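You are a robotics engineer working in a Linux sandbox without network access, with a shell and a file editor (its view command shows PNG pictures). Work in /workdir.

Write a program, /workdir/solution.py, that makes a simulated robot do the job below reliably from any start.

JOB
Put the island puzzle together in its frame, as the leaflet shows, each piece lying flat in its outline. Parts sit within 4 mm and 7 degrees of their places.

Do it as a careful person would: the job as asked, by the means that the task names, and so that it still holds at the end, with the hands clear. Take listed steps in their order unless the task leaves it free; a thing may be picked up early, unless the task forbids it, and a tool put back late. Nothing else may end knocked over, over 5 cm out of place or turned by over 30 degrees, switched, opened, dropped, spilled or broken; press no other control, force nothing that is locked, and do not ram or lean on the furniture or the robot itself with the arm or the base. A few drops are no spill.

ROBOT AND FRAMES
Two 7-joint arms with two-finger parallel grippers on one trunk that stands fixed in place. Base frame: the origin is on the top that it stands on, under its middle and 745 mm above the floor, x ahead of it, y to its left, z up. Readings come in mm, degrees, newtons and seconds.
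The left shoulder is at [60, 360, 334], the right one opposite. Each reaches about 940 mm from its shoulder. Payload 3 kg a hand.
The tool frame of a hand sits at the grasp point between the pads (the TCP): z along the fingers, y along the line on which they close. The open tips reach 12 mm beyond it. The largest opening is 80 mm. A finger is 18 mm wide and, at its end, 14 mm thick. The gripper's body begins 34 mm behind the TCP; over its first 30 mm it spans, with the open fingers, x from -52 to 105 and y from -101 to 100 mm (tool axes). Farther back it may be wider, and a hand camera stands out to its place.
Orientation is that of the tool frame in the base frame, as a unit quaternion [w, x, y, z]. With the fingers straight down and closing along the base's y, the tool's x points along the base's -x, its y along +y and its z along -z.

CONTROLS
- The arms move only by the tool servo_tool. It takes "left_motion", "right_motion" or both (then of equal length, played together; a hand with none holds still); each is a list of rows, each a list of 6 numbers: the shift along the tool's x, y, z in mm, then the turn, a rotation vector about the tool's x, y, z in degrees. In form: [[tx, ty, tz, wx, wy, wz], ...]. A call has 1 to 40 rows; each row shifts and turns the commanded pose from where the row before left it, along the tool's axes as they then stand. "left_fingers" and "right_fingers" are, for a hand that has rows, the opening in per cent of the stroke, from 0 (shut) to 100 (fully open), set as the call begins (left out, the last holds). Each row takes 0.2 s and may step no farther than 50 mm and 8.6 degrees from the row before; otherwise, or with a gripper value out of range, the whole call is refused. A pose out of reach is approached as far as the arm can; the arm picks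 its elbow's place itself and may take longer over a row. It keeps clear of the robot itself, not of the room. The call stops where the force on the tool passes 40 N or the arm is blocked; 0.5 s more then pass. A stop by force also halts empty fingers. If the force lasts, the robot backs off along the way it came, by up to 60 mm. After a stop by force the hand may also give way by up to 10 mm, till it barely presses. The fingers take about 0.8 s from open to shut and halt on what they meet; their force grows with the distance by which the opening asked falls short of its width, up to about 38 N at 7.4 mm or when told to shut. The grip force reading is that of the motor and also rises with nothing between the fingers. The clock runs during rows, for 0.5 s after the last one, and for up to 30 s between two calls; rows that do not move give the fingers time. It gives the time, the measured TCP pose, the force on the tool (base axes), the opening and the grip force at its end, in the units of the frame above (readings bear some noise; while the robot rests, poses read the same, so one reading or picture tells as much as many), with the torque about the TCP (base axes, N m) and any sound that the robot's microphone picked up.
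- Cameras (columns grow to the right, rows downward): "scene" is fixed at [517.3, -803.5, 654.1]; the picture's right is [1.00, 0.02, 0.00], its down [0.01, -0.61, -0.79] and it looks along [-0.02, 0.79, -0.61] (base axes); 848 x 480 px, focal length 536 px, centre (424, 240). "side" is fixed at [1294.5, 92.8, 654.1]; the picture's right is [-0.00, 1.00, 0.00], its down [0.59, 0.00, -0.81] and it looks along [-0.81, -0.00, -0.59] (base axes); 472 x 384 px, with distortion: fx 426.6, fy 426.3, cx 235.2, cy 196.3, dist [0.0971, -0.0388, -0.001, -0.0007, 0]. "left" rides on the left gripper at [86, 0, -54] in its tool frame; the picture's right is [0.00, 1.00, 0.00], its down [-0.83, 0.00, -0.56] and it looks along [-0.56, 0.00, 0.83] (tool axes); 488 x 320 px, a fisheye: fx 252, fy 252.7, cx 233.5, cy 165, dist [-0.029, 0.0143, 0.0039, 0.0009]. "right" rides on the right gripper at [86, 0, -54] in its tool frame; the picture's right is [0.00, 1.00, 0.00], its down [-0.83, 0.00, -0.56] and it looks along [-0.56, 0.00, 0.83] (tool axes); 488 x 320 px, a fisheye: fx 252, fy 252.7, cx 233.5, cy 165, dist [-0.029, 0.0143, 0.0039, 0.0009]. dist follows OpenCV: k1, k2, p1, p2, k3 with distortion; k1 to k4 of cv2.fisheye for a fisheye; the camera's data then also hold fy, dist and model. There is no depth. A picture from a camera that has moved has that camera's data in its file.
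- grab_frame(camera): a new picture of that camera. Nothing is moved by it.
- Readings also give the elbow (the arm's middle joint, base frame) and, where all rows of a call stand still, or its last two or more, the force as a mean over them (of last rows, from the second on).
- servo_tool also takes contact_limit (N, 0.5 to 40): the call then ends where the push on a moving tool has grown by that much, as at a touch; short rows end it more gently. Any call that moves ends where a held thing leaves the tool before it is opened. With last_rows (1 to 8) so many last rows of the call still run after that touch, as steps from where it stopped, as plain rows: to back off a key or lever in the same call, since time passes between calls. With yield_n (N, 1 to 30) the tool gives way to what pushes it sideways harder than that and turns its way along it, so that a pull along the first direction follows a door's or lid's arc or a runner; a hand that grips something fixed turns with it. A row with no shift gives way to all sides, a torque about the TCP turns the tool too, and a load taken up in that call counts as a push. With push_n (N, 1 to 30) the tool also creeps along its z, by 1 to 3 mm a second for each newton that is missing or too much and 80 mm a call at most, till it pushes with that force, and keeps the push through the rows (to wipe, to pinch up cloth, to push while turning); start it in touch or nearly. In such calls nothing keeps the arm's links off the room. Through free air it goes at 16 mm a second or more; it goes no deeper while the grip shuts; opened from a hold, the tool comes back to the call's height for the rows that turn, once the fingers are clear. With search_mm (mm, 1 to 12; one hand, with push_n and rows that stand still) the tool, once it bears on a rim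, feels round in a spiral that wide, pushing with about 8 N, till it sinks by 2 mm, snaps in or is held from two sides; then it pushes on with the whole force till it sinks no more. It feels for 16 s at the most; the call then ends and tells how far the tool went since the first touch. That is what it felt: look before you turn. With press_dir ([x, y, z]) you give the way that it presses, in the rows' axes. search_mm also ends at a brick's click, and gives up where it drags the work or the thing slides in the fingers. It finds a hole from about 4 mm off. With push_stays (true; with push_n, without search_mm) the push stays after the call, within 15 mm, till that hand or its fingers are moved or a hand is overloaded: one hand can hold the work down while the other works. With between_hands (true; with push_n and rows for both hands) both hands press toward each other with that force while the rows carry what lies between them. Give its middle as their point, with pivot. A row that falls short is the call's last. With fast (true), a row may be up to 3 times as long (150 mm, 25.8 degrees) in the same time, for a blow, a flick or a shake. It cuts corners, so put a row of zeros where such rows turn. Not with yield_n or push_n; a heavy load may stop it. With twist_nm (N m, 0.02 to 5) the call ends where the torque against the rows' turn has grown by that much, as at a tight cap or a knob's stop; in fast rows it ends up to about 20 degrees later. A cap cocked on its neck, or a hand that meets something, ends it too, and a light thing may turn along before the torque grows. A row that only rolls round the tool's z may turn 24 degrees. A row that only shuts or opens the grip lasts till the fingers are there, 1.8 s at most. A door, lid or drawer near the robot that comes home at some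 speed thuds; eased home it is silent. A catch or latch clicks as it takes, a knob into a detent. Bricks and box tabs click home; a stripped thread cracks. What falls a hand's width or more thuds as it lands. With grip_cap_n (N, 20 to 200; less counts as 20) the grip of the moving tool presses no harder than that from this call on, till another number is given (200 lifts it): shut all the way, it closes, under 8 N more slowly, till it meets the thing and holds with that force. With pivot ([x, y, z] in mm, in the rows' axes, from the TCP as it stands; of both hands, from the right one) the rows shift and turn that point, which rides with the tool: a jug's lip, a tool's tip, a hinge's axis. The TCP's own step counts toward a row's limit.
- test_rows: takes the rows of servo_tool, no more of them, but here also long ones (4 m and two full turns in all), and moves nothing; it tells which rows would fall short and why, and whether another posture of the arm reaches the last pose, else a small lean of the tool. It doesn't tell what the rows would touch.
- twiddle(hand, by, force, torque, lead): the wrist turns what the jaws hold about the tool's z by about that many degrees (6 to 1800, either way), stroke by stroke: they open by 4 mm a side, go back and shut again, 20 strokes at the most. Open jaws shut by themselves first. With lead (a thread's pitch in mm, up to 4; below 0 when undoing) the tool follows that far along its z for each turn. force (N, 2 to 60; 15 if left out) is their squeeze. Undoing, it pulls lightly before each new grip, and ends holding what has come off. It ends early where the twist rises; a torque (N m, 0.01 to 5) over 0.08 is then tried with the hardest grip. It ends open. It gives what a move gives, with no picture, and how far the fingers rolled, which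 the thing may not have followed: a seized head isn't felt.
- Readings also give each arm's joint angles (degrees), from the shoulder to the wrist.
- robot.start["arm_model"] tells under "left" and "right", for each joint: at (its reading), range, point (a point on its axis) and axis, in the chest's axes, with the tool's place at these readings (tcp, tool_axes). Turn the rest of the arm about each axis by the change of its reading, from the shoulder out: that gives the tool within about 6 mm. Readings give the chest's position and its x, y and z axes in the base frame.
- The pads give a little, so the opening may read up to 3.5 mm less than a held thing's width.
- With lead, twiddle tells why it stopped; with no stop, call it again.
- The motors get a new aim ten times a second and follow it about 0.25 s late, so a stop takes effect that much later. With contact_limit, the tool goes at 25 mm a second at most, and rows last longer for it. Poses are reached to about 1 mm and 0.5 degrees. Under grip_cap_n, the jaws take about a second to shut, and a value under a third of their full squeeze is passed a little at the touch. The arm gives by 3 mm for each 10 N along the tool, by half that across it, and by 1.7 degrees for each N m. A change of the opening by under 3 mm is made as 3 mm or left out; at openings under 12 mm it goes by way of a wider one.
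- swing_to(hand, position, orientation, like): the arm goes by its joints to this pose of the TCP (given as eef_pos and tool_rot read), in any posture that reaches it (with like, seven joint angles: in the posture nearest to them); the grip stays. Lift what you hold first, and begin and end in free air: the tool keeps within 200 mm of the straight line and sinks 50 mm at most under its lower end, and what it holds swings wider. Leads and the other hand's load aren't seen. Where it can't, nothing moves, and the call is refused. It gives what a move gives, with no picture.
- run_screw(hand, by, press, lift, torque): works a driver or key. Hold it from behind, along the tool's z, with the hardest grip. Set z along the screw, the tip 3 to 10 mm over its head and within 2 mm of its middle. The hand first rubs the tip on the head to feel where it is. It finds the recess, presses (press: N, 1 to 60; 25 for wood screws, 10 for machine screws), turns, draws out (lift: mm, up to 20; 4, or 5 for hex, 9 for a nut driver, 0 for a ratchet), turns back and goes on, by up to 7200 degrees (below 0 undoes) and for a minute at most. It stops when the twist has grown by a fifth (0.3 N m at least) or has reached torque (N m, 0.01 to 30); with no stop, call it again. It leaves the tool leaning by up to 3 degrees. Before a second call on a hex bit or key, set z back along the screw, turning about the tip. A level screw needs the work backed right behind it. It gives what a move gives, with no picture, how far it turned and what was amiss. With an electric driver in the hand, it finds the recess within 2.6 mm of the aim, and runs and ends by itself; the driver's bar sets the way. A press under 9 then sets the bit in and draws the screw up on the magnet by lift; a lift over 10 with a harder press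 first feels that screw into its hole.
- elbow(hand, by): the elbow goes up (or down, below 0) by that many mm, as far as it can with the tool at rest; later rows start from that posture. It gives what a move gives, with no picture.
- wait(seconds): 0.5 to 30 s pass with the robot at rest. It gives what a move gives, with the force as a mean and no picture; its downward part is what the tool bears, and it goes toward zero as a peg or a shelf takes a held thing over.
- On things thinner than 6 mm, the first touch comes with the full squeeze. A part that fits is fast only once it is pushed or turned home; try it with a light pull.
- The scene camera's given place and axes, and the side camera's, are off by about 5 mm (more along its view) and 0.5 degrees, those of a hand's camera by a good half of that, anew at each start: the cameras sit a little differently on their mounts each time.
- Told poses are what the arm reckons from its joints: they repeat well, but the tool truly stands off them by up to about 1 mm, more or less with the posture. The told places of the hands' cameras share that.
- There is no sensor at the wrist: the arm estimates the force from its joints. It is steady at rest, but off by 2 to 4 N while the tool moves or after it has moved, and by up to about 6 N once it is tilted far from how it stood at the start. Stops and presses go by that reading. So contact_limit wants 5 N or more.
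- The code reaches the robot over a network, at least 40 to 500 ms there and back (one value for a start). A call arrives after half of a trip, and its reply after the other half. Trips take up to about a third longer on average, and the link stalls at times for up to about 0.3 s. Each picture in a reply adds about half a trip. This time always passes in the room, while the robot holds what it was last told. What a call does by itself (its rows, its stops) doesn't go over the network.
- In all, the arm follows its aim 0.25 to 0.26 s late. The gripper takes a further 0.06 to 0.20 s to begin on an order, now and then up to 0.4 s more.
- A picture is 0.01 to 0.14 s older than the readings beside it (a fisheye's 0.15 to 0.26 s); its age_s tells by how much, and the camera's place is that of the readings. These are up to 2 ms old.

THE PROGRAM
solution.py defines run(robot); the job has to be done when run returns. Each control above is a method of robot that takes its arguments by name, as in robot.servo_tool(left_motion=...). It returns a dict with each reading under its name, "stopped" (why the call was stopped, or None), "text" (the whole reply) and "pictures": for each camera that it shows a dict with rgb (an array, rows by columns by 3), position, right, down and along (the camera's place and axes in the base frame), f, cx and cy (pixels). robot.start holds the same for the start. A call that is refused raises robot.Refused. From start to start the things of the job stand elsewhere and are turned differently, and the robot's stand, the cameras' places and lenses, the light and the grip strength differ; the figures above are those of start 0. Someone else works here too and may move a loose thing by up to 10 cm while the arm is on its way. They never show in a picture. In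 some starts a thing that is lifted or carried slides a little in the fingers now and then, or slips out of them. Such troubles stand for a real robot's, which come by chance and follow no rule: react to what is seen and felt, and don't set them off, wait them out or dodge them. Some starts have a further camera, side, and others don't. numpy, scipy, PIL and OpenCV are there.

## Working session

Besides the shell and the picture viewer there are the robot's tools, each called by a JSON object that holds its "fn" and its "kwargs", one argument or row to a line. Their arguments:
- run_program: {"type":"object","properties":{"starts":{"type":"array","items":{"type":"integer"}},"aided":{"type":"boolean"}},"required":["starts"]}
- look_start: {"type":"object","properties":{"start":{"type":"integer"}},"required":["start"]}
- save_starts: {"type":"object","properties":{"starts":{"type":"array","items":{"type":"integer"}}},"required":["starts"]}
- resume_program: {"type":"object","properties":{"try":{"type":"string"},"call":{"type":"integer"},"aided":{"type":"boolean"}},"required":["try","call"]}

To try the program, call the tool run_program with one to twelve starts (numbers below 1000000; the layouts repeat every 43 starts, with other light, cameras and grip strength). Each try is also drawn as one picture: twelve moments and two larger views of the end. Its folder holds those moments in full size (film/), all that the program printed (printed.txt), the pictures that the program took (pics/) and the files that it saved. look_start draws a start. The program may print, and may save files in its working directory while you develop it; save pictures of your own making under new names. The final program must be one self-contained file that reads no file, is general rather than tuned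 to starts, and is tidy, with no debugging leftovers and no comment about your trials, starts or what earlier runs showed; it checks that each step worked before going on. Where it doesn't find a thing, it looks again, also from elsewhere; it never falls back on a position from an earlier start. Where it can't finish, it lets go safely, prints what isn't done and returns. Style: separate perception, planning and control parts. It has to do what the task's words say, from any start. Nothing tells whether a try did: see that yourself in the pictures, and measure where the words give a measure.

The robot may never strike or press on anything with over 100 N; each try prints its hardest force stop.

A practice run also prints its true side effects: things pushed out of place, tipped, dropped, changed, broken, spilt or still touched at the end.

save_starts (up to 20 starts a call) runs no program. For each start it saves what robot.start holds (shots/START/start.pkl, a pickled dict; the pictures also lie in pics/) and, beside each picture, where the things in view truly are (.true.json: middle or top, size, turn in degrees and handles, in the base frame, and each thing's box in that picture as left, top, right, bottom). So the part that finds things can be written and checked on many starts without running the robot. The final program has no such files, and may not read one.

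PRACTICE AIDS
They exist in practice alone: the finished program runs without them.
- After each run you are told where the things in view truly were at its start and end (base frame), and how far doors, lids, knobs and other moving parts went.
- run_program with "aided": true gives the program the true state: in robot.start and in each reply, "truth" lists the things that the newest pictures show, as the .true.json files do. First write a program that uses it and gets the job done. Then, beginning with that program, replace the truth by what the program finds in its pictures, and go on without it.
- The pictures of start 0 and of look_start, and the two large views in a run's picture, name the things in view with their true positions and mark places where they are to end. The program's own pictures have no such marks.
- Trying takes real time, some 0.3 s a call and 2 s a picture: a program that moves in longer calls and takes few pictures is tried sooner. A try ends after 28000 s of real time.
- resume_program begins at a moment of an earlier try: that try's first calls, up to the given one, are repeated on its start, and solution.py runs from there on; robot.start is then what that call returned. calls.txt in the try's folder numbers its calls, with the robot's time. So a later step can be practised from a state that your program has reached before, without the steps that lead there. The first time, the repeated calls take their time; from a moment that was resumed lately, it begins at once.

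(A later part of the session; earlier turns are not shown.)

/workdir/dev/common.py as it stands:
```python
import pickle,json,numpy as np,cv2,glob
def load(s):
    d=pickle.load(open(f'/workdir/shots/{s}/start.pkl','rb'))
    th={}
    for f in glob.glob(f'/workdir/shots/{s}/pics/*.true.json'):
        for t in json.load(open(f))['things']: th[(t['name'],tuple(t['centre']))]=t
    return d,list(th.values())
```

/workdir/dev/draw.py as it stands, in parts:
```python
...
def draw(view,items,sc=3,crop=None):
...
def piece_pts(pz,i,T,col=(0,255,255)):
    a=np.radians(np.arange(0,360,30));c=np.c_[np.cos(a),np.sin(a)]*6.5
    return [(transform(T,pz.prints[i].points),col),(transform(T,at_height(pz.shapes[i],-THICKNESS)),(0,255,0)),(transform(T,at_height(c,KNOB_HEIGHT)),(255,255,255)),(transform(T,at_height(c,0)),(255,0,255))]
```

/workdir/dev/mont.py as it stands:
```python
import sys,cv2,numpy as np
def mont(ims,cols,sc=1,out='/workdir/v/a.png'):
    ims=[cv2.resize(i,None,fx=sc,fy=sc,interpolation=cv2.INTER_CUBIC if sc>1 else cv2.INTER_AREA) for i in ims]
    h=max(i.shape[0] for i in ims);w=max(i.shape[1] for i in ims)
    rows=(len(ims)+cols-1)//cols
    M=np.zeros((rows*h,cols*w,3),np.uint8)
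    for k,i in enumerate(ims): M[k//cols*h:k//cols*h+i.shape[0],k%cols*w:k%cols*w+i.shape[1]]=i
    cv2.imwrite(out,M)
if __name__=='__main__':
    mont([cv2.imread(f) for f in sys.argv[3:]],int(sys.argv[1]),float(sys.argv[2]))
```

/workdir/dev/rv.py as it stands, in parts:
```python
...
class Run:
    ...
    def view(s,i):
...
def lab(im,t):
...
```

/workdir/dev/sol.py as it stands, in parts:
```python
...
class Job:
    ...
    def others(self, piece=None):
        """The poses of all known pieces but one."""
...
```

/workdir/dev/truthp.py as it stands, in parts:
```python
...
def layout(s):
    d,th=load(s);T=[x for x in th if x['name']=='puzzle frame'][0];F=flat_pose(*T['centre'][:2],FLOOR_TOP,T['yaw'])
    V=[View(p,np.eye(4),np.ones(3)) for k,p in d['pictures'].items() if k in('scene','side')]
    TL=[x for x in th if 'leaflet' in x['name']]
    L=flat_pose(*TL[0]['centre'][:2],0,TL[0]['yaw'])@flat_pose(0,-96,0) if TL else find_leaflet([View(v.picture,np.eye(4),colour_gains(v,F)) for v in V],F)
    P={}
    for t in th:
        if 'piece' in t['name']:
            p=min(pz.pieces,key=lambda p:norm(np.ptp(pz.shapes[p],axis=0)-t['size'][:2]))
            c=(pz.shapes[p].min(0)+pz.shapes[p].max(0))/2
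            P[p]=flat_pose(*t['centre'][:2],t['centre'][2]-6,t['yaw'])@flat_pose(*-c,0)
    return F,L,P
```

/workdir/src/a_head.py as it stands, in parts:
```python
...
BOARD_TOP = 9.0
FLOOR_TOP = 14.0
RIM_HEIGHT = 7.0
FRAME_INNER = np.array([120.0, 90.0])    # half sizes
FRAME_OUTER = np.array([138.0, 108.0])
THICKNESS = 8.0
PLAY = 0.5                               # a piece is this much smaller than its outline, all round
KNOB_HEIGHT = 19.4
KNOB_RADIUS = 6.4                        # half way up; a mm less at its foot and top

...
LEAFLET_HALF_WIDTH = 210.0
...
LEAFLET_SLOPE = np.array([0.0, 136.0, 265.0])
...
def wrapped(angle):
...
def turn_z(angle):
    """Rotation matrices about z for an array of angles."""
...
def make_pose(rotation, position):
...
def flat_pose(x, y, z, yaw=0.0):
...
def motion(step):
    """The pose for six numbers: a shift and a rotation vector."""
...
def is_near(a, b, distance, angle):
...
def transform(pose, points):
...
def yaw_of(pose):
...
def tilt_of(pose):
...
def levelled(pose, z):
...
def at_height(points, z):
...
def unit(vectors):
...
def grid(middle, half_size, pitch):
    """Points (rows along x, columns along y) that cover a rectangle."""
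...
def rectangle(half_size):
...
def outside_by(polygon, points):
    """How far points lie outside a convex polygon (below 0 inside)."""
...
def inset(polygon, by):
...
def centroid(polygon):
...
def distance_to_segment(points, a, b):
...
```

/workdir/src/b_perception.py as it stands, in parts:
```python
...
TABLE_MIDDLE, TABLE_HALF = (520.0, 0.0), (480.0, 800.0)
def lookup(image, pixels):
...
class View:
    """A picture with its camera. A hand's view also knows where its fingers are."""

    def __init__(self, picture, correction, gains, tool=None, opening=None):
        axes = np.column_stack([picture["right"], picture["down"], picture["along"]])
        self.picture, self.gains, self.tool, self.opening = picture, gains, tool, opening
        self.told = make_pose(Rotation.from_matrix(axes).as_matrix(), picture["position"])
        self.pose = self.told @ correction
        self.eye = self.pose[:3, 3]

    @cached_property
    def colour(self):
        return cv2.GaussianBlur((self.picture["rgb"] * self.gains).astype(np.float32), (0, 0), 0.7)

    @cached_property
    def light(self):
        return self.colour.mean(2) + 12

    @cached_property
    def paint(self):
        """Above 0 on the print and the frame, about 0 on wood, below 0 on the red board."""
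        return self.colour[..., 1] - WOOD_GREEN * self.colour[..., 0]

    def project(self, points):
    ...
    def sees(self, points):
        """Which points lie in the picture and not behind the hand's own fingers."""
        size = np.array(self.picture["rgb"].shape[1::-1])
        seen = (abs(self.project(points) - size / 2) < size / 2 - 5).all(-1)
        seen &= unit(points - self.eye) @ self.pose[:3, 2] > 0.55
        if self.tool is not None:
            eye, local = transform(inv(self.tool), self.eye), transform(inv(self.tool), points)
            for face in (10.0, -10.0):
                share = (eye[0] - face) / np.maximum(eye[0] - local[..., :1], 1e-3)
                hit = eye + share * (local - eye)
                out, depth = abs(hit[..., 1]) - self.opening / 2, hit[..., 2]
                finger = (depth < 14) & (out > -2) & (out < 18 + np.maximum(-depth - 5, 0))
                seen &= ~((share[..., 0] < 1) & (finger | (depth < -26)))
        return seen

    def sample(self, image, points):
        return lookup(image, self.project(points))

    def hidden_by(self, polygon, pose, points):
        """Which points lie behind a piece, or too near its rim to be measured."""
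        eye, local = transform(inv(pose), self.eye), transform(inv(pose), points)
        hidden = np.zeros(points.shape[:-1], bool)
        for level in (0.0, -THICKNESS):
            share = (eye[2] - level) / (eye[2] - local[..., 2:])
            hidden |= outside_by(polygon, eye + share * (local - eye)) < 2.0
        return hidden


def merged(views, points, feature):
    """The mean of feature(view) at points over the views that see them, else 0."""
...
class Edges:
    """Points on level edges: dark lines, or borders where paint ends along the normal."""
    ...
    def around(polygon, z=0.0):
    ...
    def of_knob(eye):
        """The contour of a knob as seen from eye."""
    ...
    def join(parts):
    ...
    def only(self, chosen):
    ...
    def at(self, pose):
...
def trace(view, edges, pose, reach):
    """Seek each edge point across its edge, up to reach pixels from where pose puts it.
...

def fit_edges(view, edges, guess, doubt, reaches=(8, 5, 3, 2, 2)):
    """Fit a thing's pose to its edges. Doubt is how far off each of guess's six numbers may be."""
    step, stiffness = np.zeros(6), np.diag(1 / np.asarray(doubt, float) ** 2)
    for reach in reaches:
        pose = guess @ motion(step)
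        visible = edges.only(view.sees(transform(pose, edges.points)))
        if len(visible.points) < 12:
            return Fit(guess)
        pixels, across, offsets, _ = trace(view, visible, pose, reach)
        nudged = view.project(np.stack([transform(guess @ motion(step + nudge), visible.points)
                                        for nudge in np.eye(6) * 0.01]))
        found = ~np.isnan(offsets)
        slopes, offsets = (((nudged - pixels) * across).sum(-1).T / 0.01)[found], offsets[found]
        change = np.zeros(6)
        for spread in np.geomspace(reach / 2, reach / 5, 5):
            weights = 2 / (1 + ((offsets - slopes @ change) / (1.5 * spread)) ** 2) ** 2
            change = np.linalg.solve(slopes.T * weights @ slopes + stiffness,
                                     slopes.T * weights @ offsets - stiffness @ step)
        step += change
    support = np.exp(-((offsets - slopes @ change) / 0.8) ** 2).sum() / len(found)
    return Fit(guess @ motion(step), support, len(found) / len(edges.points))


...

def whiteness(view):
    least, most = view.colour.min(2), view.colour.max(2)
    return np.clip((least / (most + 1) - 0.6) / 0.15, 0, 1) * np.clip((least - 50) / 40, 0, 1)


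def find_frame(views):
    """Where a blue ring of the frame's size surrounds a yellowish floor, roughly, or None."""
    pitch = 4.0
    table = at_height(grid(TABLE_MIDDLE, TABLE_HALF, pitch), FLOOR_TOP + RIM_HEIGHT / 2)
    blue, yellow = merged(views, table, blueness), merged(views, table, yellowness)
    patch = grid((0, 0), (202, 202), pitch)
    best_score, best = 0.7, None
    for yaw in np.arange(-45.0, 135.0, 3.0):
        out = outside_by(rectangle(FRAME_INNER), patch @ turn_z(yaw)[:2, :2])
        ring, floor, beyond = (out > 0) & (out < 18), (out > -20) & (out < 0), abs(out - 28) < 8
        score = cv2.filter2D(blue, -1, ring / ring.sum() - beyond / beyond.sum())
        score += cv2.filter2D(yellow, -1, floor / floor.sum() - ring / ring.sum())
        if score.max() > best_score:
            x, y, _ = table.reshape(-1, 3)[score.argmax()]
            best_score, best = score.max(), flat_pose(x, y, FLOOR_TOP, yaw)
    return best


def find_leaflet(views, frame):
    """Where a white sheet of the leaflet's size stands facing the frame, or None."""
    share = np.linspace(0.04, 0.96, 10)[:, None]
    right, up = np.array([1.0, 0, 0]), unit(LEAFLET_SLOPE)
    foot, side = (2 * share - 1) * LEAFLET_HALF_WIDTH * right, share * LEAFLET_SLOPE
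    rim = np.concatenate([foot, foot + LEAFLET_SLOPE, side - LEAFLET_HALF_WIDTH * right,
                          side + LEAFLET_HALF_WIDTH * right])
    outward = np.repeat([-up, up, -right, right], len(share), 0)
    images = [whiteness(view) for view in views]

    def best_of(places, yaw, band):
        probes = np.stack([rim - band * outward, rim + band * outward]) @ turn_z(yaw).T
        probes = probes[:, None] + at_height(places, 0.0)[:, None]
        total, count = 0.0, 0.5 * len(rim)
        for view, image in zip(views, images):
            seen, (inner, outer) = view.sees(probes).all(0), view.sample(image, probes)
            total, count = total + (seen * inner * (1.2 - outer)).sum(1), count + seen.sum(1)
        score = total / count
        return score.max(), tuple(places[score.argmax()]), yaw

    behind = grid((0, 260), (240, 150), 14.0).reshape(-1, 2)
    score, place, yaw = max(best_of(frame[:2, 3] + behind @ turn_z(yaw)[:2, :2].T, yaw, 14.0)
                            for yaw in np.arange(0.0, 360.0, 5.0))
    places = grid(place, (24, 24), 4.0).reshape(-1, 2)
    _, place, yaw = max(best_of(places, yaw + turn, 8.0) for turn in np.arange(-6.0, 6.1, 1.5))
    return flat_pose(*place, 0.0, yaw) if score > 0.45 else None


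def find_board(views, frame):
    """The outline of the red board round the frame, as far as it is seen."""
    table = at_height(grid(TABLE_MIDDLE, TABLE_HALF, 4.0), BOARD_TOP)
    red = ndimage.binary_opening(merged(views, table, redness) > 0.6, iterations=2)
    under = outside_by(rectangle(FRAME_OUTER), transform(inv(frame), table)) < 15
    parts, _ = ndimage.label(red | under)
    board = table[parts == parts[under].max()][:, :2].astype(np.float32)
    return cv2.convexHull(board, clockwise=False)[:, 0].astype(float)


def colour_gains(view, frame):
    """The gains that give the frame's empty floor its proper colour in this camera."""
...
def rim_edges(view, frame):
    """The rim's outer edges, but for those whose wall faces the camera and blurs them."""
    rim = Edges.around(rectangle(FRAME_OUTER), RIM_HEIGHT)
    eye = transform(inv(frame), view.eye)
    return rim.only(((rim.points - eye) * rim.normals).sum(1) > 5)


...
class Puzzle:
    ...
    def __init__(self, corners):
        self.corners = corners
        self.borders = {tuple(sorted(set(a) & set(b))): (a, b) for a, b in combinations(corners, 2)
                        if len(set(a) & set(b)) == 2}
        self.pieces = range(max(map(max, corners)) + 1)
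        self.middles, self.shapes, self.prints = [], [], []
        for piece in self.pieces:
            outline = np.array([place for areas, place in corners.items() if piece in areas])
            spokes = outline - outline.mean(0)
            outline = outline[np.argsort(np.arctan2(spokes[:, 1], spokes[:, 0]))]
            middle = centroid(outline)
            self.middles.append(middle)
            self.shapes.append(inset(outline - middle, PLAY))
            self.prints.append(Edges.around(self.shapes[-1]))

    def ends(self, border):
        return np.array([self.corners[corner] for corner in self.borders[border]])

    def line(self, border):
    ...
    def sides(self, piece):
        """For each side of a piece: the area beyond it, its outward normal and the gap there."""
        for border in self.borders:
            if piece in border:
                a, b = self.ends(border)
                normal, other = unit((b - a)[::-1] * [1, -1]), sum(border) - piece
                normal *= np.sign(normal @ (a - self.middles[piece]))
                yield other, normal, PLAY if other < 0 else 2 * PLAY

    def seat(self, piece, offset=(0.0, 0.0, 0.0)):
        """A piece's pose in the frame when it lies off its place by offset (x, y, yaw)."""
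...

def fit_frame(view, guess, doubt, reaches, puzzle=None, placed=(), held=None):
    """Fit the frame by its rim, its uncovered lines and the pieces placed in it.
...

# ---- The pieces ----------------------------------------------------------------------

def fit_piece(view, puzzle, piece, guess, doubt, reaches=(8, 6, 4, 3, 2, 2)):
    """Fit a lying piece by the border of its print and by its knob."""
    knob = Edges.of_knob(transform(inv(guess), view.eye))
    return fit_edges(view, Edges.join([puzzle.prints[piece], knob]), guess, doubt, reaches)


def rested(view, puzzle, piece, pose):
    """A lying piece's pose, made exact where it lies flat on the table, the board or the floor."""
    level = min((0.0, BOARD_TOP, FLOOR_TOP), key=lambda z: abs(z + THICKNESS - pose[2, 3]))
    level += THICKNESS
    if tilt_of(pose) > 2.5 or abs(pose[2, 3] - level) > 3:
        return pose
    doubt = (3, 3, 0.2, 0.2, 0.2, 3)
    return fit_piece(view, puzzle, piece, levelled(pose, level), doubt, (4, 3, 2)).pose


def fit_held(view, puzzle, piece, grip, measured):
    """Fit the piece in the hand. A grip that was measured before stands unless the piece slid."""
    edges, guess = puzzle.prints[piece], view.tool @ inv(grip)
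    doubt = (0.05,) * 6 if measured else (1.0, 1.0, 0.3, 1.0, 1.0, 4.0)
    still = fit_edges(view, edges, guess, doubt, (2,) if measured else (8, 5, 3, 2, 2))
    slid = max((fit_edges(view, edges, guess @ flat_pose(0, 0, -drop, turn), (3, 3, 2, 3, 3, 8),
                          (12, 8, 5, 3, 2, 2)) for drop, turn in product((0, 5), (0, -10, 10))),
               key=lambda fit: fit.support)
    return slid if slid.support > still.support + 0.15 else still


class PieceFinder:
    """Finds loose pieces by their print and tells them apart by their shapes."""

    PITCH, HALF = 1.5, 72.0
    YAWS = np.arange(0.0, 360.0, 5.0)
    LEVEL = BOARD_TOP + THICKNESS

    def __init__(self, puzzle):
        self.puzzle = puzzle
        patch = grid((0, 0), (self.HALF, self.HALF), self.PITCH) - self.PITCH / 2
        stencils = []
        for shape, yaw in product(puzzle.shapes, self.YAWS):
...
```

```bash
cd /workdir && cp -r src /tmp/src_ctx2 && python - <<'EOF'
s=open('src/b_perception.py').read()

# ---- View: tint, clear sight
s=s.replace('''    @cached_property
    def paint(self):''','''    @cached_property
    def tint(self):
        return cv2.GaussianBlur(self.colour / (self.light[..., None] - 10), (0, 0), 1.0)

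    @cached_property
    def paint(self):''')
s=s.replace('''    def sample(self, image, points):
        return lookup(image, self.project(points))
''','''    def shows_well(self, point):
        ray = self.eye - point
        return self.sees(point) and norm(ray) < min(340, 1.5 * ray[2])

    def sample(self, image, points):
        return lookup(image, self.project(points))

    def eye_in(self, pose):
        return transform(inv(pose), self.eye)
''')
s=s.replace("eye, local = transform(inv(self.tool), self.eye), transform(inv(self.tool), points)","eye, local = self.eye_in(self.tool), transform(inv(self.tool), points)")
s=s.replace("eye, local = transform(inv(pose), self.eye), transform(inv(pose), points)","eye, local = self.eye_in(pose), transform(inv(pose), points)")
s=s.replace('''    eye = transform(inv(frame), view.eye)
    return rim.only(((rim.points - eye) * rim.normals).sum(1) > 5)''','''    return rim.only(((rim.points - view.eye_in(frame)) * rim.normals).sum(1) > 5)''')

# ---- find_frame with an earlier pose
a=s.index('def find_frame(views):');b=s.index('def find_leaflet')
s=s[:a]+'''def find_frame(views, earlier=None):
    """Roughly where there is a blue ring of the frame's size, or None.

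    It has to lie near an earlier pose, or else to surround a yellowish floor.
    """
    pitch = 4.0
    region = (TABLE_MIDDLE, TABLE_HALF) if earlier is None else (earlier[:2, 3], (340, 340))
    table = at_height(grid(*region, pitch), FLOOR_TOP + RIM_HEIGHT / 2)
    blue, yellow = merged(views, table, blueness), merged(views, table, yellowness)
    patch = grid((0, 0), (202, 202), pitch)
    best_score, best = 0.7 if earlier is None else 0.4, None
    for yaw in np.arange(-90.0, 90.0, 3.0) + (45 if earlier is None else yaw_of(earlier)):
        out = outside_by(rectangle(FRAME_INNER), patch @ turn_z(yaw)[:2, :2])
        ring, floor, beyond = (out > 0) & (out < 18), (out > -20) & (out < 0), abs(out - 28) < 8
        score = cv2.filter2D(blue, -1, ring / ring.sum() - beyond / beyond.sum())
        if earlier is None:
            score += cv2.filter2D(yellow, -1, floor / floor.sum() - ring / ring.sum())
        if score.max() > best_score:
            x, y, _ = table.reshape(-1, 3)[score.argmax()]
            best_score, best = score.max(), flat_pose(x, y, FLOOR_TOP, yaw)
    return best


'''+s[b:]
s=s.replace('''def find_board(views, frame):''','''def behind_leaflet(view, leaflet, points):
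    """Which points the leaflet hides, with a margin."""
    up = unit(LEAFLET_SLOPE)
    sheet = leaflet @ make_pose(np.c_[[1, 0, 0], up, np.cross([1, 0, 0], up)], LEAFLET_SLOPE / 2)
    outline = rectangle(np.array([LEAFLET_HALF_WIDTH, norm(LEAFLET_SLOPE) / 2]) + 10)
    beyond = transform(inv(sheet), points)[..., 2] * view.eye_in(sheet)[2] < 0
    return beyond & view.hidden_by(outline, sheet, points)


def find_board(views, frame):''')

# ---- Puzzle
a=s.index('        self.middles, self.shapes, self.prints');b=s.index('    def ends(self, border):')
s=s[:a]+'''        self.middles, self.faces = [], []
        for piece in self.pieces:
            outline = np.array([place for areas, place in corners.items() if piece in areas])
            spokes = outline - outline.mean(0)
            outline = outline[np.argsort(np.arctan2(spokes[:, 1], spokes[:, 0]))]
            self.middles.append(centroid(outline))
            self.faces.append(Face(inset(outline - self.middles[-1], PLAY)))

'''+s[b:]
s=s.replace('''        """For each side of a piece: the area beyond it, its outward normal and the gap there."""
        for border in self.borders:
            if piece in border:
                a, b = self.ends(border)
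                normal, other = unit((b - a)[::-1] * [1, -1]), sum(border) - piece
                normal *= np.sign(normal @ (a - self.middles[piece]))
                yield other, normal, PLAY if other < 0 else 2 * PLAY
''','''        """For each side of a piece: the area beyond it, its outward normal, the gap and its ends."""
        for border in self.borders:
            if piece in border:
                a, b = ends = self.ends(border)
                normal, other = unit((b - a)[::-1] * [1, -1]), sum(border) - piece
                normal *= np.sign(normal @ (a - self.middles[piece]))
                yield other, normal, PLAY if other < 0 else 2 * PLAY, ends
''')
s=s[:s.index('def fit_frame(view, guess')]
s+='''# ---- The pieces ----------------------------------------------------------------------

def behind_knob(eye, points):
    """Which points on a piece's top its knob hides from eye, all in the piece's axes."""
    top = -eye * [1, 1, 0] * KNOB_HEIGHT / (eye[2] - KNOB_HEIGHT)
    return distance_to_segment(points, np.zeros(3), top) < KNOB_RADIUS + 3


class Face:
    """A piece's top: its shape and, once it has been seen from close by, its print."""

    PATCH = (72.0, 72.0), 1.5    # half size and pitch of the maps in which its shape is sought
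    YAWS = np.arange(0.0, 360.0, 5.0)

    def __init__(self, shape):
        self.shape = shape
        self.border = Edges.around(inset(shape, PRINT_MARGIN))
        self.marks = self.border.only([])    # edges within the print
        self.dots = self.tints = None        # points on the print and the knob, and their colours

    @property
    def is_learnt(self):
        return self.dots is not None

    @cached_property
    def spectra(self):
        patch, stencils = grid((0, 0), *self.PATCH) - self.PATCH[1] / 2, []
        for yaw in self.YAWS:
            out = outside_by(self.shape, patch @ turn_z(yaw)[:2, :2])
            stencil = -np.tanh(out / 1.5) * np.exp(-(out / np.where(out < 0, 12, 7)) ** 2)
            stencils.append(fft.ifftshift(stencil / abs(stencil).sum()).astype(np.float32))
        return np.conj(fft.rfft2(np.array(stencils)))

    def learn(self, view, pose):
        """Take the print's colours and edges from a view of the piece at a known pose."""
        def visible(pitch):
            points = at_height(grid((0, 0), self.PATCH[0], pitch), 0.0)
            return points[(outside_by(self.shape, points) < -2.5) & view.sees(transform(pose, points))
                          & ~behind_knob(view.eye_in(pose), points)]

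        ring = turn_z(np.arange(0.0, 360.0, 30.0))[..., 0]
        self.dots = np.vstack([visible(4.5), 3 * ring + [0, 0, KNOB_HEIGHT],
                               3 * ring + [0, 0, KNOB_HEIGHT / 4]])
        self.tints = view.sample(view.tint, transform(pose, self.dots))

        points = visible(2.0)
        normals = -unit(view.sample(view.paint, transform(pose, points[:, None] + 1.5 * ring)) @ ring)
        marks = Edges(points, normals, np.zeros(len(points), bool))
        _, _, offsets, scale = trace(view, marks, pose, 3)
        marks.points = points + normals * (offsets / scale)[:, None]
        marks = marks.only(abs(offsets / scale) < 1)
        if len(marks.points):
            inner, outer = (view.sample(view.paint / view.light,
                                        transform(pose, marks.points + side * marks.normals))
                            for side in (-1.2, 1.2))
            self.marks = marks.only(inner - outer > 0.08)

    def edges(self, eye, border=slice(None), knob=True):
        """What can be traced from eye: the chosen part of the border, the marks and the knob."""
        return Edges.join([self.border.only(border),
                           self.marks.only(~behind_knob(eye, self.marks.points))]
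                          + [Edges.of_knob(eye)] * knob)

    def likeness(self, view, poses):
        """From 0 to 1, how well a view shows the print's colours at each of poses."""
        points = self.dots @ np.swapaxes(poses[..., :3, :3], -1, -2) + poses[..., None, :3, 3]
        errors = ((view.sample(view.tint, points) - self.tints) ** 2).sum(-1)
        return (1 / (1 + errors / 0.15 ** 2)).mean(-1)

    def fit(self, view, guess, doubt=(10, 10, 6, 8, 8, 15), reaches=(8, 6, 4, 3, 2, 2)):
        return fit_edges(view, self.edges(view.eye_in(guess)), guess, doubt, reaches)

    def rested(self, view, pose):
        """A lying piece's pose, made exact if it lies flat on the table, the board or the floor."""
        level = THICKNESS + min((0.0, BOARD_TOP, FLOOR_TOP),
                                key=lambda z: abs(z + THICKNESS - pose[2, 3]))
        if tilt_of(pose) > 2.5 or abs(pose[2, 3] - level) > 3:
            return pose
        return self.fit(view, levelled(pose, level), (3, 3, 0.2, 0.2, 0.2, 3), (4, 3, 2)).pose

    def seek(self, view, spot, knobs):
        """Fit the piece near a spot by its print, whatever it lies on. Knobs are those of others."""
        def poses_of(x):
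            tilts = Rotation.from_rotvec(at_height(x[:, 3:5], 0.0), degrees=True).as_matrix()
            return make_pose(tilts @ turn_z(x[:, 5]), x[:, :3] + [*spot, FLOOR_TOP + 2 * THICKNESS])

        def scores_of(x):
            poses = poses_of(x)
            own = poses[:, :3, 3] + poses[:, :3, 2] * KNOB_HEIGHT / 2
            possible = (abs(x[:, 2]) < 24) & (cdist(own, knobs) > 2 * KNOB_RADIUS).all(1)
            return self.likeness(view, poses) * possible

        random = np.random.default_rng(0)
        x = random.uniform(-1, 1, (30000, 6)) * [45, 45, 12, 30, 30, 180]
        for count, spread in zip(np.geomspace(400, 16, 18), np.geomspace(4, 0.7, 18)):
            x = x[np.argsort(-scores_of(x))[:int(count)]]
            tries = x + random.normal(0, spread, (24, len(x), 6)) * [1, 1, 1.5, 3, 3, 2]
            tries[0] = x
            x = tries[scores_of(tries.reshape(-1, 6)).reshape(24, -1).argmax(0), np.arange(len(x))]
        return max((self.fit(view, pose, (3, 3, 8, 8, 8, 5), (5, 4, 3, 2, 2)) for pose in poses_of(x)),
                   key=lambda fit: fit.support + self.likeness(view, fit.pose))

    def fit_held(self, view, guess, just_lifted):
        """Fit the piece in the hand. Once it has been measured, guess stands unless it slid.

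        Over the frame only that part of the border is clear which has its wooden wall before it.
        """
        eye = view.eye_in(guess)
        walled = ((eye - self.border.points) * self.border.normals).sum(1) * THICKNESS > eye[2]
        edges = self.edges(eye, walled | just_lifted, knob=False)
        still = (fit_edges(view, edges, guess, (1, 1, 0.3, 1, 1, 4)) if just_lifted
                 else fit_edges(view, edges, guess, (0.01,) * 6, (2,)))
        slides = np.vstack([np.zeros(6), np.eye(6), -np.eye(6)]) * [4, 4, 4, 10, 10, 12]
        slid = max((fit_edges(view, edges, guess @ motion(slide), (3, 3, 2, 5, 5, 8),
                              (12, 8, 5, 3, 2, 2)) for slide in slides), key=lambda fit: fit.support)
        points = edges.points[view.sees(transform(still.pose, edges.points))]
        shifts = view.project(transform(slid.pose, points)) - view.project(transform(still.pose, points))
        has_slid = slid.support > still.support + 0.15 and norm(shifts, axis=1).mean() > 1.8
        return slid if has_slid else replace(still, support=max(still.support, slid.support))


# ---- Keeping track of it all ---------------------------------------------------------

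class Scene:
    """What is known of the things on the table, and how views add to it."""

    LEVEL = BOARD_TOP + THICKNESS

    def __init__(self):
        self.frame = self.leaflet = self.board = self.puzzle = None
        self.loose = {}     # piece: its pose
        self.placed = {}    # piece: its offset from its place
        self.leads = []     # places where something like a piece was glimpsed

    def poses(self, but=None):
        poses = {piece: self.frame @ self.puzzle.seat(piece, offset)
                 for piece, offset in self.placed.items()}
        return {piece: pose for piece, pose in {**poses, **self.loose}.items() if piece != but}

    def knobs(self, but=None):
        return np.reshape([transform(pose, [0, 0, KNOB_HEIGHT - KNOB_RADIUS])
                           for pose in self.poses(but).values()], (-1, 3))

    def print_map(self, view, places):
        """From 1 where places show a loose piece's print to -1 where not; 0 if that is unknown."""
        points = at_height(places, self.LEVEL)
        local = transform(inv(self.frame), points)
        on_frame = outside_by(rectangle(FRAME_OUTER), local) < 4
        known = view.sees(points) & ~behind_leaflet(view, self.leaflet, points)
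        known &= ~on_frame | (outside_by(rectangle(FRAME_INNER), local) < -4)
        for piece in self.placed:
            known &= outside_by(self.puzzle.faces[piece].shape + self.puzzle.middles[piece], local) > 4
        paint = view.sample(view.paint / view.light, points)
        return known * np.clip((paint - np.where(on_frame, 0.24, 0.09)) / 0.05, -1, 1)

    def spots(self, view):
        """Places where a view shows print of about a piece's size with some sea or meadow in it."""
        pitch = 3.0
        table = grid(TABLE_MIDDLE, TABLE_HALF, pitch)
        white, vivid = (view.sample(feature(view), at_height(table, self.LEVEL))
                        for feature in (whiteness, vividness))
        parts, _ = ndimage.label(ndimage.binary_opening((self.print_map(view, table) > 0) & (white < 1)))
        patches = (parts > 0) & (np.bincount(parts.ravel())[parts] * pitch ** 2 < 16000)
        density, vivid = (ndimage.gaussian_filter(patches * share, 18 / pitch) for share in (1.0, vivid))
        peaks = density == ndimage.maximum_filter(density, int(50 / pitch))
        spots = table[peaks & (density > 0.25) & (vivid > 0.12 * density)]
        return list(spots[outside_by(self.board, spots) < 200])

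    def recognise(self, view, spot):
        """The fits (piece, Fit) of the loose pieces whose shapes are likeliest at a spot."""
        places = grid(spot, *Face.PATCH)
        spectrum = fft.rfft2(self.print_map(view, places).astype(np.float32))
        near = norm(places - spot, axis=-1) < 28
        guesses = []
        for piece in set(self.puzzle.pieces) - set(self.placed):
            scores = fft.irfft2(self.puzzle.faces[piece].spectra * spectrum)[:, near]
            best = scores.max(1)
            for i in np.flatnonzero(best == ndimage.maximum_filter1d(best, 7, mode="wrap")):
                x, y = places[near][scores[i].argmax()]
                guesses.append((best[i], piece, flat_pose(x, y, self.LEVEL, Face.YAWS[i])))
        guesses.sort(key=lambda guess: -guess[0])
        return [(piece, self.puzzle.faces[piece].fit(view, pose)) for _, piece, pose in guesses[:10]]

    def note_pieces(self, view):
        """Enter the loose pieces that a view shows beyond doubt, and the rest as leads."""
        self.leads = [lead for lead in self.leads if not view.shows_well(np.r_[lead, self.LEVEL])]
        found = {}
        for spot in self.spots(view):
            self.leads.append(spot)
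            if not view.shows_well(np.r_[spot, self.LEVEL]):
                continue
            fits = self.recognise(view, spot)
            piece, fit = max(fits, key=lambda fit: fit[1].support)
            rival = max([other.support for name, other in fits
                         if name != piece or not is_near(other.pose, fit.pose, 20, 25)], default=0)
            if fit.seen > 0.9 and fit.support > max(0.65, rival + 0.12, found.get(piece, 0)):
                found[piece] = fit.support
                self.leads.pop()
                self.loose = {other: pose for other, pose in self.loose.items()
                              if norm((pose - fit.pose)[:2, 3]) > 15}
                self.loose[piece] = self.puzzle.faces[piece].rested(view, fit.pose)

    def note_piece(self, view, piece, spot):
        """Enter a piece that should lie near a spot, by its shape or else by its print."""
        self.loose.pop(piece, None)
        self.note_pieces(view)
        face = self.puzzle.faces[piece]
        if piece not in self.loose and face.is_learnt:
            fit = face.seek(view, spot, self.knobs())
            if fit.support > 0.4 and face.likeness(view, fit.pose) > 0.65:
                self.loose[piece] = face.rested(view, fit.pose)

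    def placed_edges(self, view, frame, piece):
        """The edges of a placed piece but for its seams with others, which are too thin."""
        puzzle, face = self.puzzle, self.puzzle.faces[piece]
        beyond = transform(puzzle.seat(piece), face.border.points + 4 * face.border.normals)
        free = np.all([outside_by(puzzle.faces[other].shape + puzzle.middles[other], beyond) > 1
                       for other in self.placed], 0)
        return face.edges(view.eye_in(frame @ puzzle.seat(piece)), free)

    def fit_frame(self, view, guess, doubt, reaches, cover=None):
        """Fit the frame by its rim, its uncovered lines and the pieces placed in it."""
        puzzle, parts = self.puzzle, [rim_edges(view, guess)]
        for border in puzzle.borders if puzzle else ():
            if min(border) >= 0 and not set(border) & set(self.placed):
                parts.append(puzzle.line(border))
        parts += [self.placed_edges(view, guess, piece).at(puzzle.seat(piece, offset))
                  for piece, offset in self.placed.items()]
        edges = Edges.join(parts)
        for piece, offset in self.placed.items():
            hidden = view.hidden_by(puzzle.faces[piece].shape, guess @ puzzle.seat(piece, offset),
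                                    transform(guess, edges.points))
            edges = edges.only(~(edges.is_line & hidden))
        return fit_edges(view, edges, guess, doubt, reaches, cover)

    def seen_offset(self, view, frame, piece, doubt, cover=None):
        """The offset of a placed piece that a view shows clearly, else None."""
        fit = fit_edges(view, self.placed_edges(view, frame, piece),
                        frame @ self.puzzle.seat(piece, self.placed[piece]),
                        (doubt, doubt, 0.01, 0.01, 0.01, doubt), (5, 3, 2, 2), cover)
        if fit.seen > 0.6 and fit.support > 0.5:
            return self.puzzle.offset(piece, inv(frame) @ fit.pose)
        return None

    def track_frame(self, view, cover=None):
        """Measure the frame and the pieces in it anew. Gives its pose in this view, or None."""
        fit = max((self.fit_frame(view, self.frame, (4, 4, 1, 0.3, 0.3, 2), reaches, cover)
                   for reaches in ((6, 4, 3, 2, 2), (24, 16, 8, 4, 3, 2, 2))),
                  key=lambda fit: fit.support)
        if fit.support < 0.45:
            return None
        self.frame = levelled(fit.pose, FLOOR_TOP)
        for piece in self.placed:
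            if view.shows_well((self.frame @ self.puzzle.seat(piece))[:3, 3]):
                offset = self.seen_offset(view, fit.pose, piece, 0.5, cover)
                self.placed[piece] = self.placed[piece] if offset is None else offset
        return fit.pose
'''
s=s.replace('''def fit_edges(view, edges, guess, doubt, reaches=(8, 5, 3, 2, 2)):
    """Fit a thing's pose to its edges. Doubt is how far off each of guess's six numbers may be."""
    step, stiffness = np.zeros(6), np.diag(1 / np.asarray(doubt, float) ** 2)
    for reach in reaches:
        pose = guess @ motion(step)
        visible = edges.only(view.sees(transform(pose, edges.points)))
''','''def fit_edges(view, edges, guess, doubt, reaches=(8, 5, 3, 2, 2), cover=None):
    """Fit a thing's pose to its edges.

    Doubt is how far off each of guess's six numbers may be. Cover is the shape and
    the pose of a piece in front of the thing.
    """
    step, stiffness = np.zeros(6), np.diag(1 / np.asarray(doubt, float) ** 2)
    uncovered = ~view.hidden_by(*cover, transform(guess, edges.points)) if cover else True
    for reach in reaches:
        pose = guess @ motion(step)
        visible = edges.only(view.sees(transform(pose, edges.points)) & uncovered)
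''')
s=s.replace('''def whiteness(view):''','''def vividness(view):
    return np.clip((view.colour[..., 1:].max(2) - view.colour[..., 0]) / view.light / 0.2, 0, 1)


def whiteness(view):''')
open('src/b_perception.py','w').write(s)
h=open('src/a_head.py').read()
h=h.replace("KNOB_HEIGHT = 19.4\n","PRINT_MARGIN = 0.2                       # bare wood round its print\nKNOB_HEIGHT = 19.4\n")
open('src/a_head.py','w').write(h)
EOF
cat src/[a-d]_*.py > dev/sol.py
cd dev && export OMP_NUM_THREADS=1 OPENBLAS_NUM_THREADS=1 && sed -i 's/pz.prints\[i\]/pz.faces[i].border/; s/pz.shapes\[i\]/pz.faces[i].shape/' draw.py && sed -i 's/pz.shapes\[p\]/pz.faces[p].shape/g' truthp.py && cat > t10.py <<'EOF'
from rv import *
R=Run(8);pz=R.pz;S=Scene();S.puzzle=pz;S.leaflet=R.leaflet;S.board=R.board;S.frame=R.V[20]['frame']
T={d['held'][0]:d['loose'][d['held'][0]] for d in R.V if 'held' in d}
for i in list(range(0,44)):
    v=R.view(i)
    if i<3: v=View(v.picture,np.eye(4),colour_gains(v,S.frame),v.tool,v.opening)
    t=time.time();sp=S.spots(v);o=[]
    for s in sp:
        p=min(T,key=lambda p:norm(T[p][:2,3]-s));dd=norm(T[p][:2,3]-s)
        if dd>35: o.append(f'FALSE{s.round()}');continue
        if not v.shows_well(np.r_[s,17]): o.append(f'({p})');continue
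        fits=S.recognise(v,s);q,fit=max(fits,key=lambda f:f[1].support)
        rival = max([other.support for name, other in fits if name != q or not is_near(other.pose, fit.pose, 20, 25)], default=0)
        o.append(f"{p}{'' if q==p else '!='+str(q)}:{fit.support:.2f}/{rival:.2f}"+(f"s{fit.seen:.1f}" if fit.seen<.9 else ''))
    miss=[p for p in T if v.sees(T[p][:3,3]) and not any(norm(T[p][:2,3]-s)<35 for s in sp)]
    if o or miss: print(i,' '.join(o),'miss',miss,round(time.time()-t,1))
EOF
python t10.py
```

```text
0 (12) (7) FALSE[452. 182.] (4) (6) (8) (10) (3) (0) (5) (2) (11) (9) miss [1] 0.2
1 (12) FALSE[450. 188.] (7) (4) (6) (10) (8) (3) (0) (5) (2) (11) miss [1, 9] 0.1
2 FALSE[296.  54.] FALSE[332. -72.] (12) (7) FALSE[458. 176.] (4) (6) (10) (8) (0) (3) (5) (2) (11) (9) miss [1] 0.2
3 (7) FALSE[458. 182.] (4) (6) 10:0.92/0.82 8:0.94/0.66 (3) (0) (2) (11) miss [1] 1.0
4 (7) FALSE[456. 182.] (4) (6) 10:0.92/0.82 8:0.94/0.66 (3) (0) (2) (11) miss [1] 0.4
5 (7) (8) 11!=9:0.89/0.83s0.3 miss [] 0.2
6 FALSE[294.  84.] FALSE[458. 176.] (10) miss [1] 0.2
7 (7) (6) (10) 8:0.93/0.62s0.6 (11) miss [1] 0.3
8 (7) FALSE[456. 176.] (4) (6) 10:0.92/0.81 8:0.96/0.68 (3) (0) (11) (2) miss [1] 0.4
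9 (7) FALSE[458. 174.] (4) (6) 10:0.92/0.81 8:0.96/0.69 (3) (0) (11) (2) miss [1] 0.4
10 (7) (8) (2) 11!=9:0.78/0.67s0.5 miss [] 0.2
11 FALSE[284. 116.] FALSE[306.  42.] FALSE[462. 176.] (10) (11) miss [1] 0.2
12 (7) (6) 10:0.90/0.81 8:0.93/0.66s0.9 (11) miss [1] 0.4
13 1:0.87/0.74s0.4 6:0.92/0.61 10:0.86/0.75 0:0.87/0.79 11:0.91/0.64 9:0.78/0.49 miss [] 0.7
14 7:0.95/0.63 (12) 4:0.89/0.73 (8) (3) (2) miss [] 0.4
15 FALSE[278. 108.] 7:0.94/0.66 (4) (8) (3) miss [] 0.3
16 FALSE[288.  72.] miss [] 0.2
17 FALSE[288.  74.] 7!=4:0.99/0.98s0.3 12:0.77/0.69s0.8 miss [] 0.3
18 FALSE[284.  80.] (7) miss [] 0.2
19 4:0.98/0.68s0.4 8:0.91/0.69 3:0.94/0.61 5:0.87/0.64 2:0.91/0.64 miss [] 0.6
20 FALSE[278. 102.] FALSE[ 336. -106.] (7) (8) miss [] 0.2
21 FALSE[284.  90.] miss [] 0.2
22 FALSE[434. 180.] (7) miss [] 0.2
23 12:0.89/0.57 7:0.95/0.54 4:0.94/0.60 8:0.94/0.74s0.5 3:0.92/0.66 5:0.97/0.84s0.5 miss [] 0.7
24 FALSE[272. 132.] FALSE[284.  86.] miss [] 0.2
25 7!=12:0.89/0.88s0.4 12:0.81/0.69 4:0.91/0.76s0.8 miss [] 0.4
26 (7) miss [] 0.2
27 FALSE[276. 114.] 7:0.90/0.64 (8) miss [] 0.3
28 FALSE[288.  74.] FALSE[326. -72.] 7:0.94/0.53 12:0.86/0.71 miss [] 0.4
29 FALSE[266. 150.] FALSE[290.  66.] miss [] 0.2
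30 12:0.94/0.76s0.8 (7) miss [] 0.2
31 FALSE[462. 176.] 8:0.94/0.83s0.4 2:0.95/0.70s0.7 miss [] 0.3
32 FALSE[300.  42.] 7:0.94/0.76s0.6 FALSE[468. 168.] 10:0.86/0.77 (11) miss [1] 0.4
33 4:0.99/0.94s0.3 8:0.93/0.69 3:0.92/0.57 5:0.89/0.66 2:0.91/0.60 miss [] 0.6
34 FALSE[294.  50.] 12:0.92/0.71 7:0.92/0.50 4:0.96/0.66 8:0.84/0.65 3:0.99/0.96s0.3 (5) miss [] 0.6
35 4:0.95/0.71s0.7 8:0.94/0.68 3:0.95/0.61 5:0.89/0.58 2:0.89/0.73 miss [] 0.6
36 7:0.94/0.60 12:0.94/0.65 4:0.95/0.66 (8) (2) miss [] 0.4
37 6:0.99/0.93s0.3 10:0.87/0.74 0:0.89/0.78 11:0.89/0.67 9:0.73/0.52 miss [] 0.6
38 FALSE[278. 126.] FALSE[296.  60.] FALSE[332. -72.] FALSE[456. 182.] 6:0.91/0.59 10:0.85/0.72s0.9 (9) miss [1] 0.4
39 6:0.95/0.73s0.7 10:0.86/0.74 0:0.90/0.75 11:0.92/0.63 9:0.83/0.49 miss [1] 0.7
40 FALSE[456. 188.] 6:0.87/0.68s0.8 (10) (11) miss [1] 0.3
41 FALSE[282. 122.] 1:0.94/0.78s0.7 6:0.91/0.60 (0) miss [] 0.4
42 FALSE[306.  38.] 1:0.88/0.62 6:0.89/0.58 10:0.86/0.74 0:0.92/0.80s0.8 (9) miss [] 0.5
43 1:0.90/0.60 6:0.92/0.58 10:0.84/0.69s0.6 (0) miss [] 0.4
```

```bash
cd /workdir/dev && export OMP_NUM_THREADS=1 OPENBLAS_NUM_THREADS=1 && cat > t11.py <<'EOF'
from rv import *
import truthp
R=Run(8);pz=R.pz;S=Scene();S.puzzle=pz;S.leaflet=L=R.leaflet;S.board=R.board;S.frame=R.V[20]['frame']
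F,TL,P=truthp.layout(3);print(P[1][:3,3],yaw_of(P[1]),TL[:3,3],yaw_of(TL),L[:3,3],yaw_of(L))
ims=[]
for i in (2,29,38,40,41,42):
    v=R.view(i);sh=np.linspace(0,1,60)[:,None];r=np.array([210.,0,0])
    pts=transform(L,np.vstack([(2*sh-1)*r,(2*sh-1)*r+LEAFLET_SLOPE,sh*LEAFLET_SLOPE+r,sh*LEAFLET_SLOPE-r]))
    sp=at_height(np.array(S.spots(v)),17.);ring=turn_z(np.arange(0,360,10.))[...,0]*12
    ims.append(lab(draw(v,[(pts[v.sees(pts)],(0,0,255)),((sp[:,None]+ring).reshape(-1,3),(255,0,255))],1),i))
mont(ims,3)
EOF
python t11.py; grep -n "v39\]\|v40\]\|v41\]\|v42\]" ../runs/008_start3/log.txt
```

```text
[ 672.7 -223.3   17. ] 36.0 [302.5 -10.7   0. ] 105.00000000000001 [312.5 -12.7   0. ] 105.00000000000001
143:[  252.9 v39] noted [10, 0, 11] known 12
144:[  257.8 v39]   swing left 1 [460.99 413.8  161.84] [ -7.4   6.6  -1.4 135.4   3.4  64.7   4. ] dq 0.8
145:[  257.8 v39] goto left cost 0.5 of 251 lean 27 
146:[  257.8 v40] noted [1, 10] known 12
147:[  262.8 v40]   swing left 1 [457.78 182.54  89.16] [ 29.5  15.8  -4.4 136.8  -2.7  45.4  -7.7] dq 0.9
148:[  262.8 v40] goto left cost 0.8 of 458 lean 18 
149:[  264.6 v40]   fingers left 50 39.9 0.1 [-3.4, -1.4, 1.6]
150:[  264.6 v41] noted [6] known 11
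151:[  268.4 v41]   swing left 1 [530.63 186.44 161.84] [ 27.3  20.3  -5.9 115.2  -2.2  71.   -7.7] dq 1.0
152:[  268.4 v41] goto left cost 0.3 of 368 lean 27 
153:[  268.4 v42] noted [1, 6, 10] known 12
154:[  273.0 v42]   swing left 1 [490.35 201.8   87.96] [ 25.5  19.6  -4.6 130.5  -0.6  49.8 -13.3] dq 0.9
155:[  273.0 v42] goto left cost 0.6 of 401 lean 20 
156:[  274.4 v42]   fingers left 50 39.9 0.1 [-2.0, -0.5, 1.7]
```

View /workdir/v/a.png

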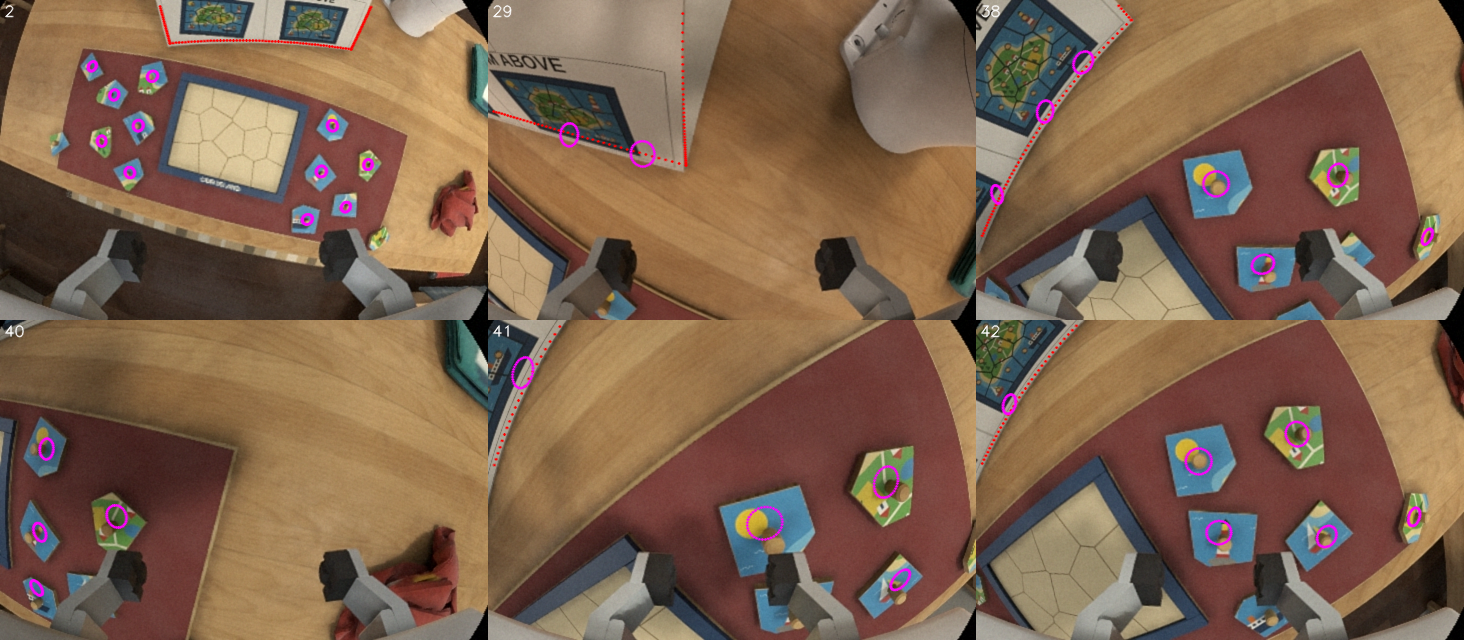

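```bash
cd /workdir/dev && export OMP_NUM_THREADS=1 OPENBLAS_NUM_THREADS=1 && cat > t12.py <<'EOF'
from rv import *
R=Run(8);pz=R.pz;S=Scene();S.puzzle=pz;S.leaflet=R.leaflet;S.board=R.board;S.frame=R.V[20]['frame']
T={d['held'][0]:d['loose'][d['held'][0]] for d in R.V if 'held' in d}
C=[(i-1,d['held'][0]) for i,d in enumerate(R.V) if 'held' in d and not d['held'][2]]
for i,p in [(3,10),(13,10),(13,0),(37,0),(25,12),(28,12),(35,2)]+C:
    v=R.view(i);s=min(S.spots(v),key=lambda s:norm(T[p][:2,3]-s))
    fits=sorted(S.recognise(v,s),key=lambda f:-f[1].support);q,fit=fits[0]
    riv=[(n,o) for n,o in fits if n != q or not is_near(o.pose, fit.pose, 20, 25)]
    print(i,p,' | '.join(f"{n} {o.support:.2f} z{o.pose[2,3]:.0f} t{tilt_of(o.pose):.0f} y{wrapped(yaw_of(o.pose)-yaw_of(T[p])):.0f}" for n,o in [fits[0]]+riv[:2]))
EOF
python t12.py
```

```text
3 10 10 0.92 z24 t1 y0 | 0 0.82 z27 t2 y180 | 2 0.64 z28 t4 y-89
13 10 10 0.86 z19 t1 y0 | 0 0.75 z23 t2 y180 | 11 0.64 z2 t24 y90
13 0 0 0.87 z18 t3 y-0 | 10 0.79 z15 t10 y-180 | 11 0.59 z14 t9 y102
37 0 0 0.89 z19 t2 y-0 | 10 0.78 z15 t6 y-180 | 2 0.62 z14 t5 y90
25 12 12 0.81 z19 t1 y1 | 0 0.69 z11 t11 y81 | 8 0.68 z18 t10 y87
28 12 12 0.86 z17 t1 y0 | 0 0.71 z17 t13 y83 | 10 0.66 z14 t12 y-94
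35 2 2 0.89 z17 t1 y0 | 0 0.73 z24 t4 y-90 | 10 0.67 z16 t5 y92
43 1 1 0.90 z17 t1 y0 | 11 0.60 z15 t4 y-179 | 0 0.53 z16 t4 y77
48 2 2 0.92 z17 t1 y0 | 0 0.60 z21 t11 y-93 | 10 0.59 z19 t10 y88
53 0 0 0.87 z17 t1 y0 | 10 0.70 z15 t1 y-180 | 2 0.59 z13 t3 y92
58 4 4 0.92 z18 t1 y-0 | 7 0.53 z8 t14 y-100 | 6 0.50 z18 t11 y50
63 8 8 0.91 z17 t1 y-0 | 0 0.59 z25 t17 y-103 | 10 0.58 z18 t4 y180
68 11 11 0.92 z17 t0 y-0 | 0 0.61 z22 t3 y-101 | 1 0.53 z24 t5 y-180
73 12 12 0.92 z18 t0 y-0 | 10 0.65 z13 t22 y-89 | 5 0.64 z22 t10 y-90
78 10 10 0.84 z17 t1 y0 | 0 0.69 z18 t2 y180 | 1 0.57 z23 t13 y-89
83 5 5 0.89 z17 t1 y-0 | 12 0.63 z15 t9 y90 | 8 0.51 z9 t10 y180
88 7 7 0.93 z18 t0 y0 | 10 0.45 z23 t4 y90 | 11 0.45 z20 t5 y11
142 9 9 0.87 z16 t12 y0 | 4 0.47 z11 t8 y129 | 7 0.43 z9 t13 y28
147 3 3 0.89 z18 t1 y0 | 8 0.57 z17 t11 y62 | 0 0.55 z14 t5 y60
152 6 6 0.92 z18 t1 y-0 | 3 0.57 z16 t4 y164 | 1 0.54 z18 t19 y59
```

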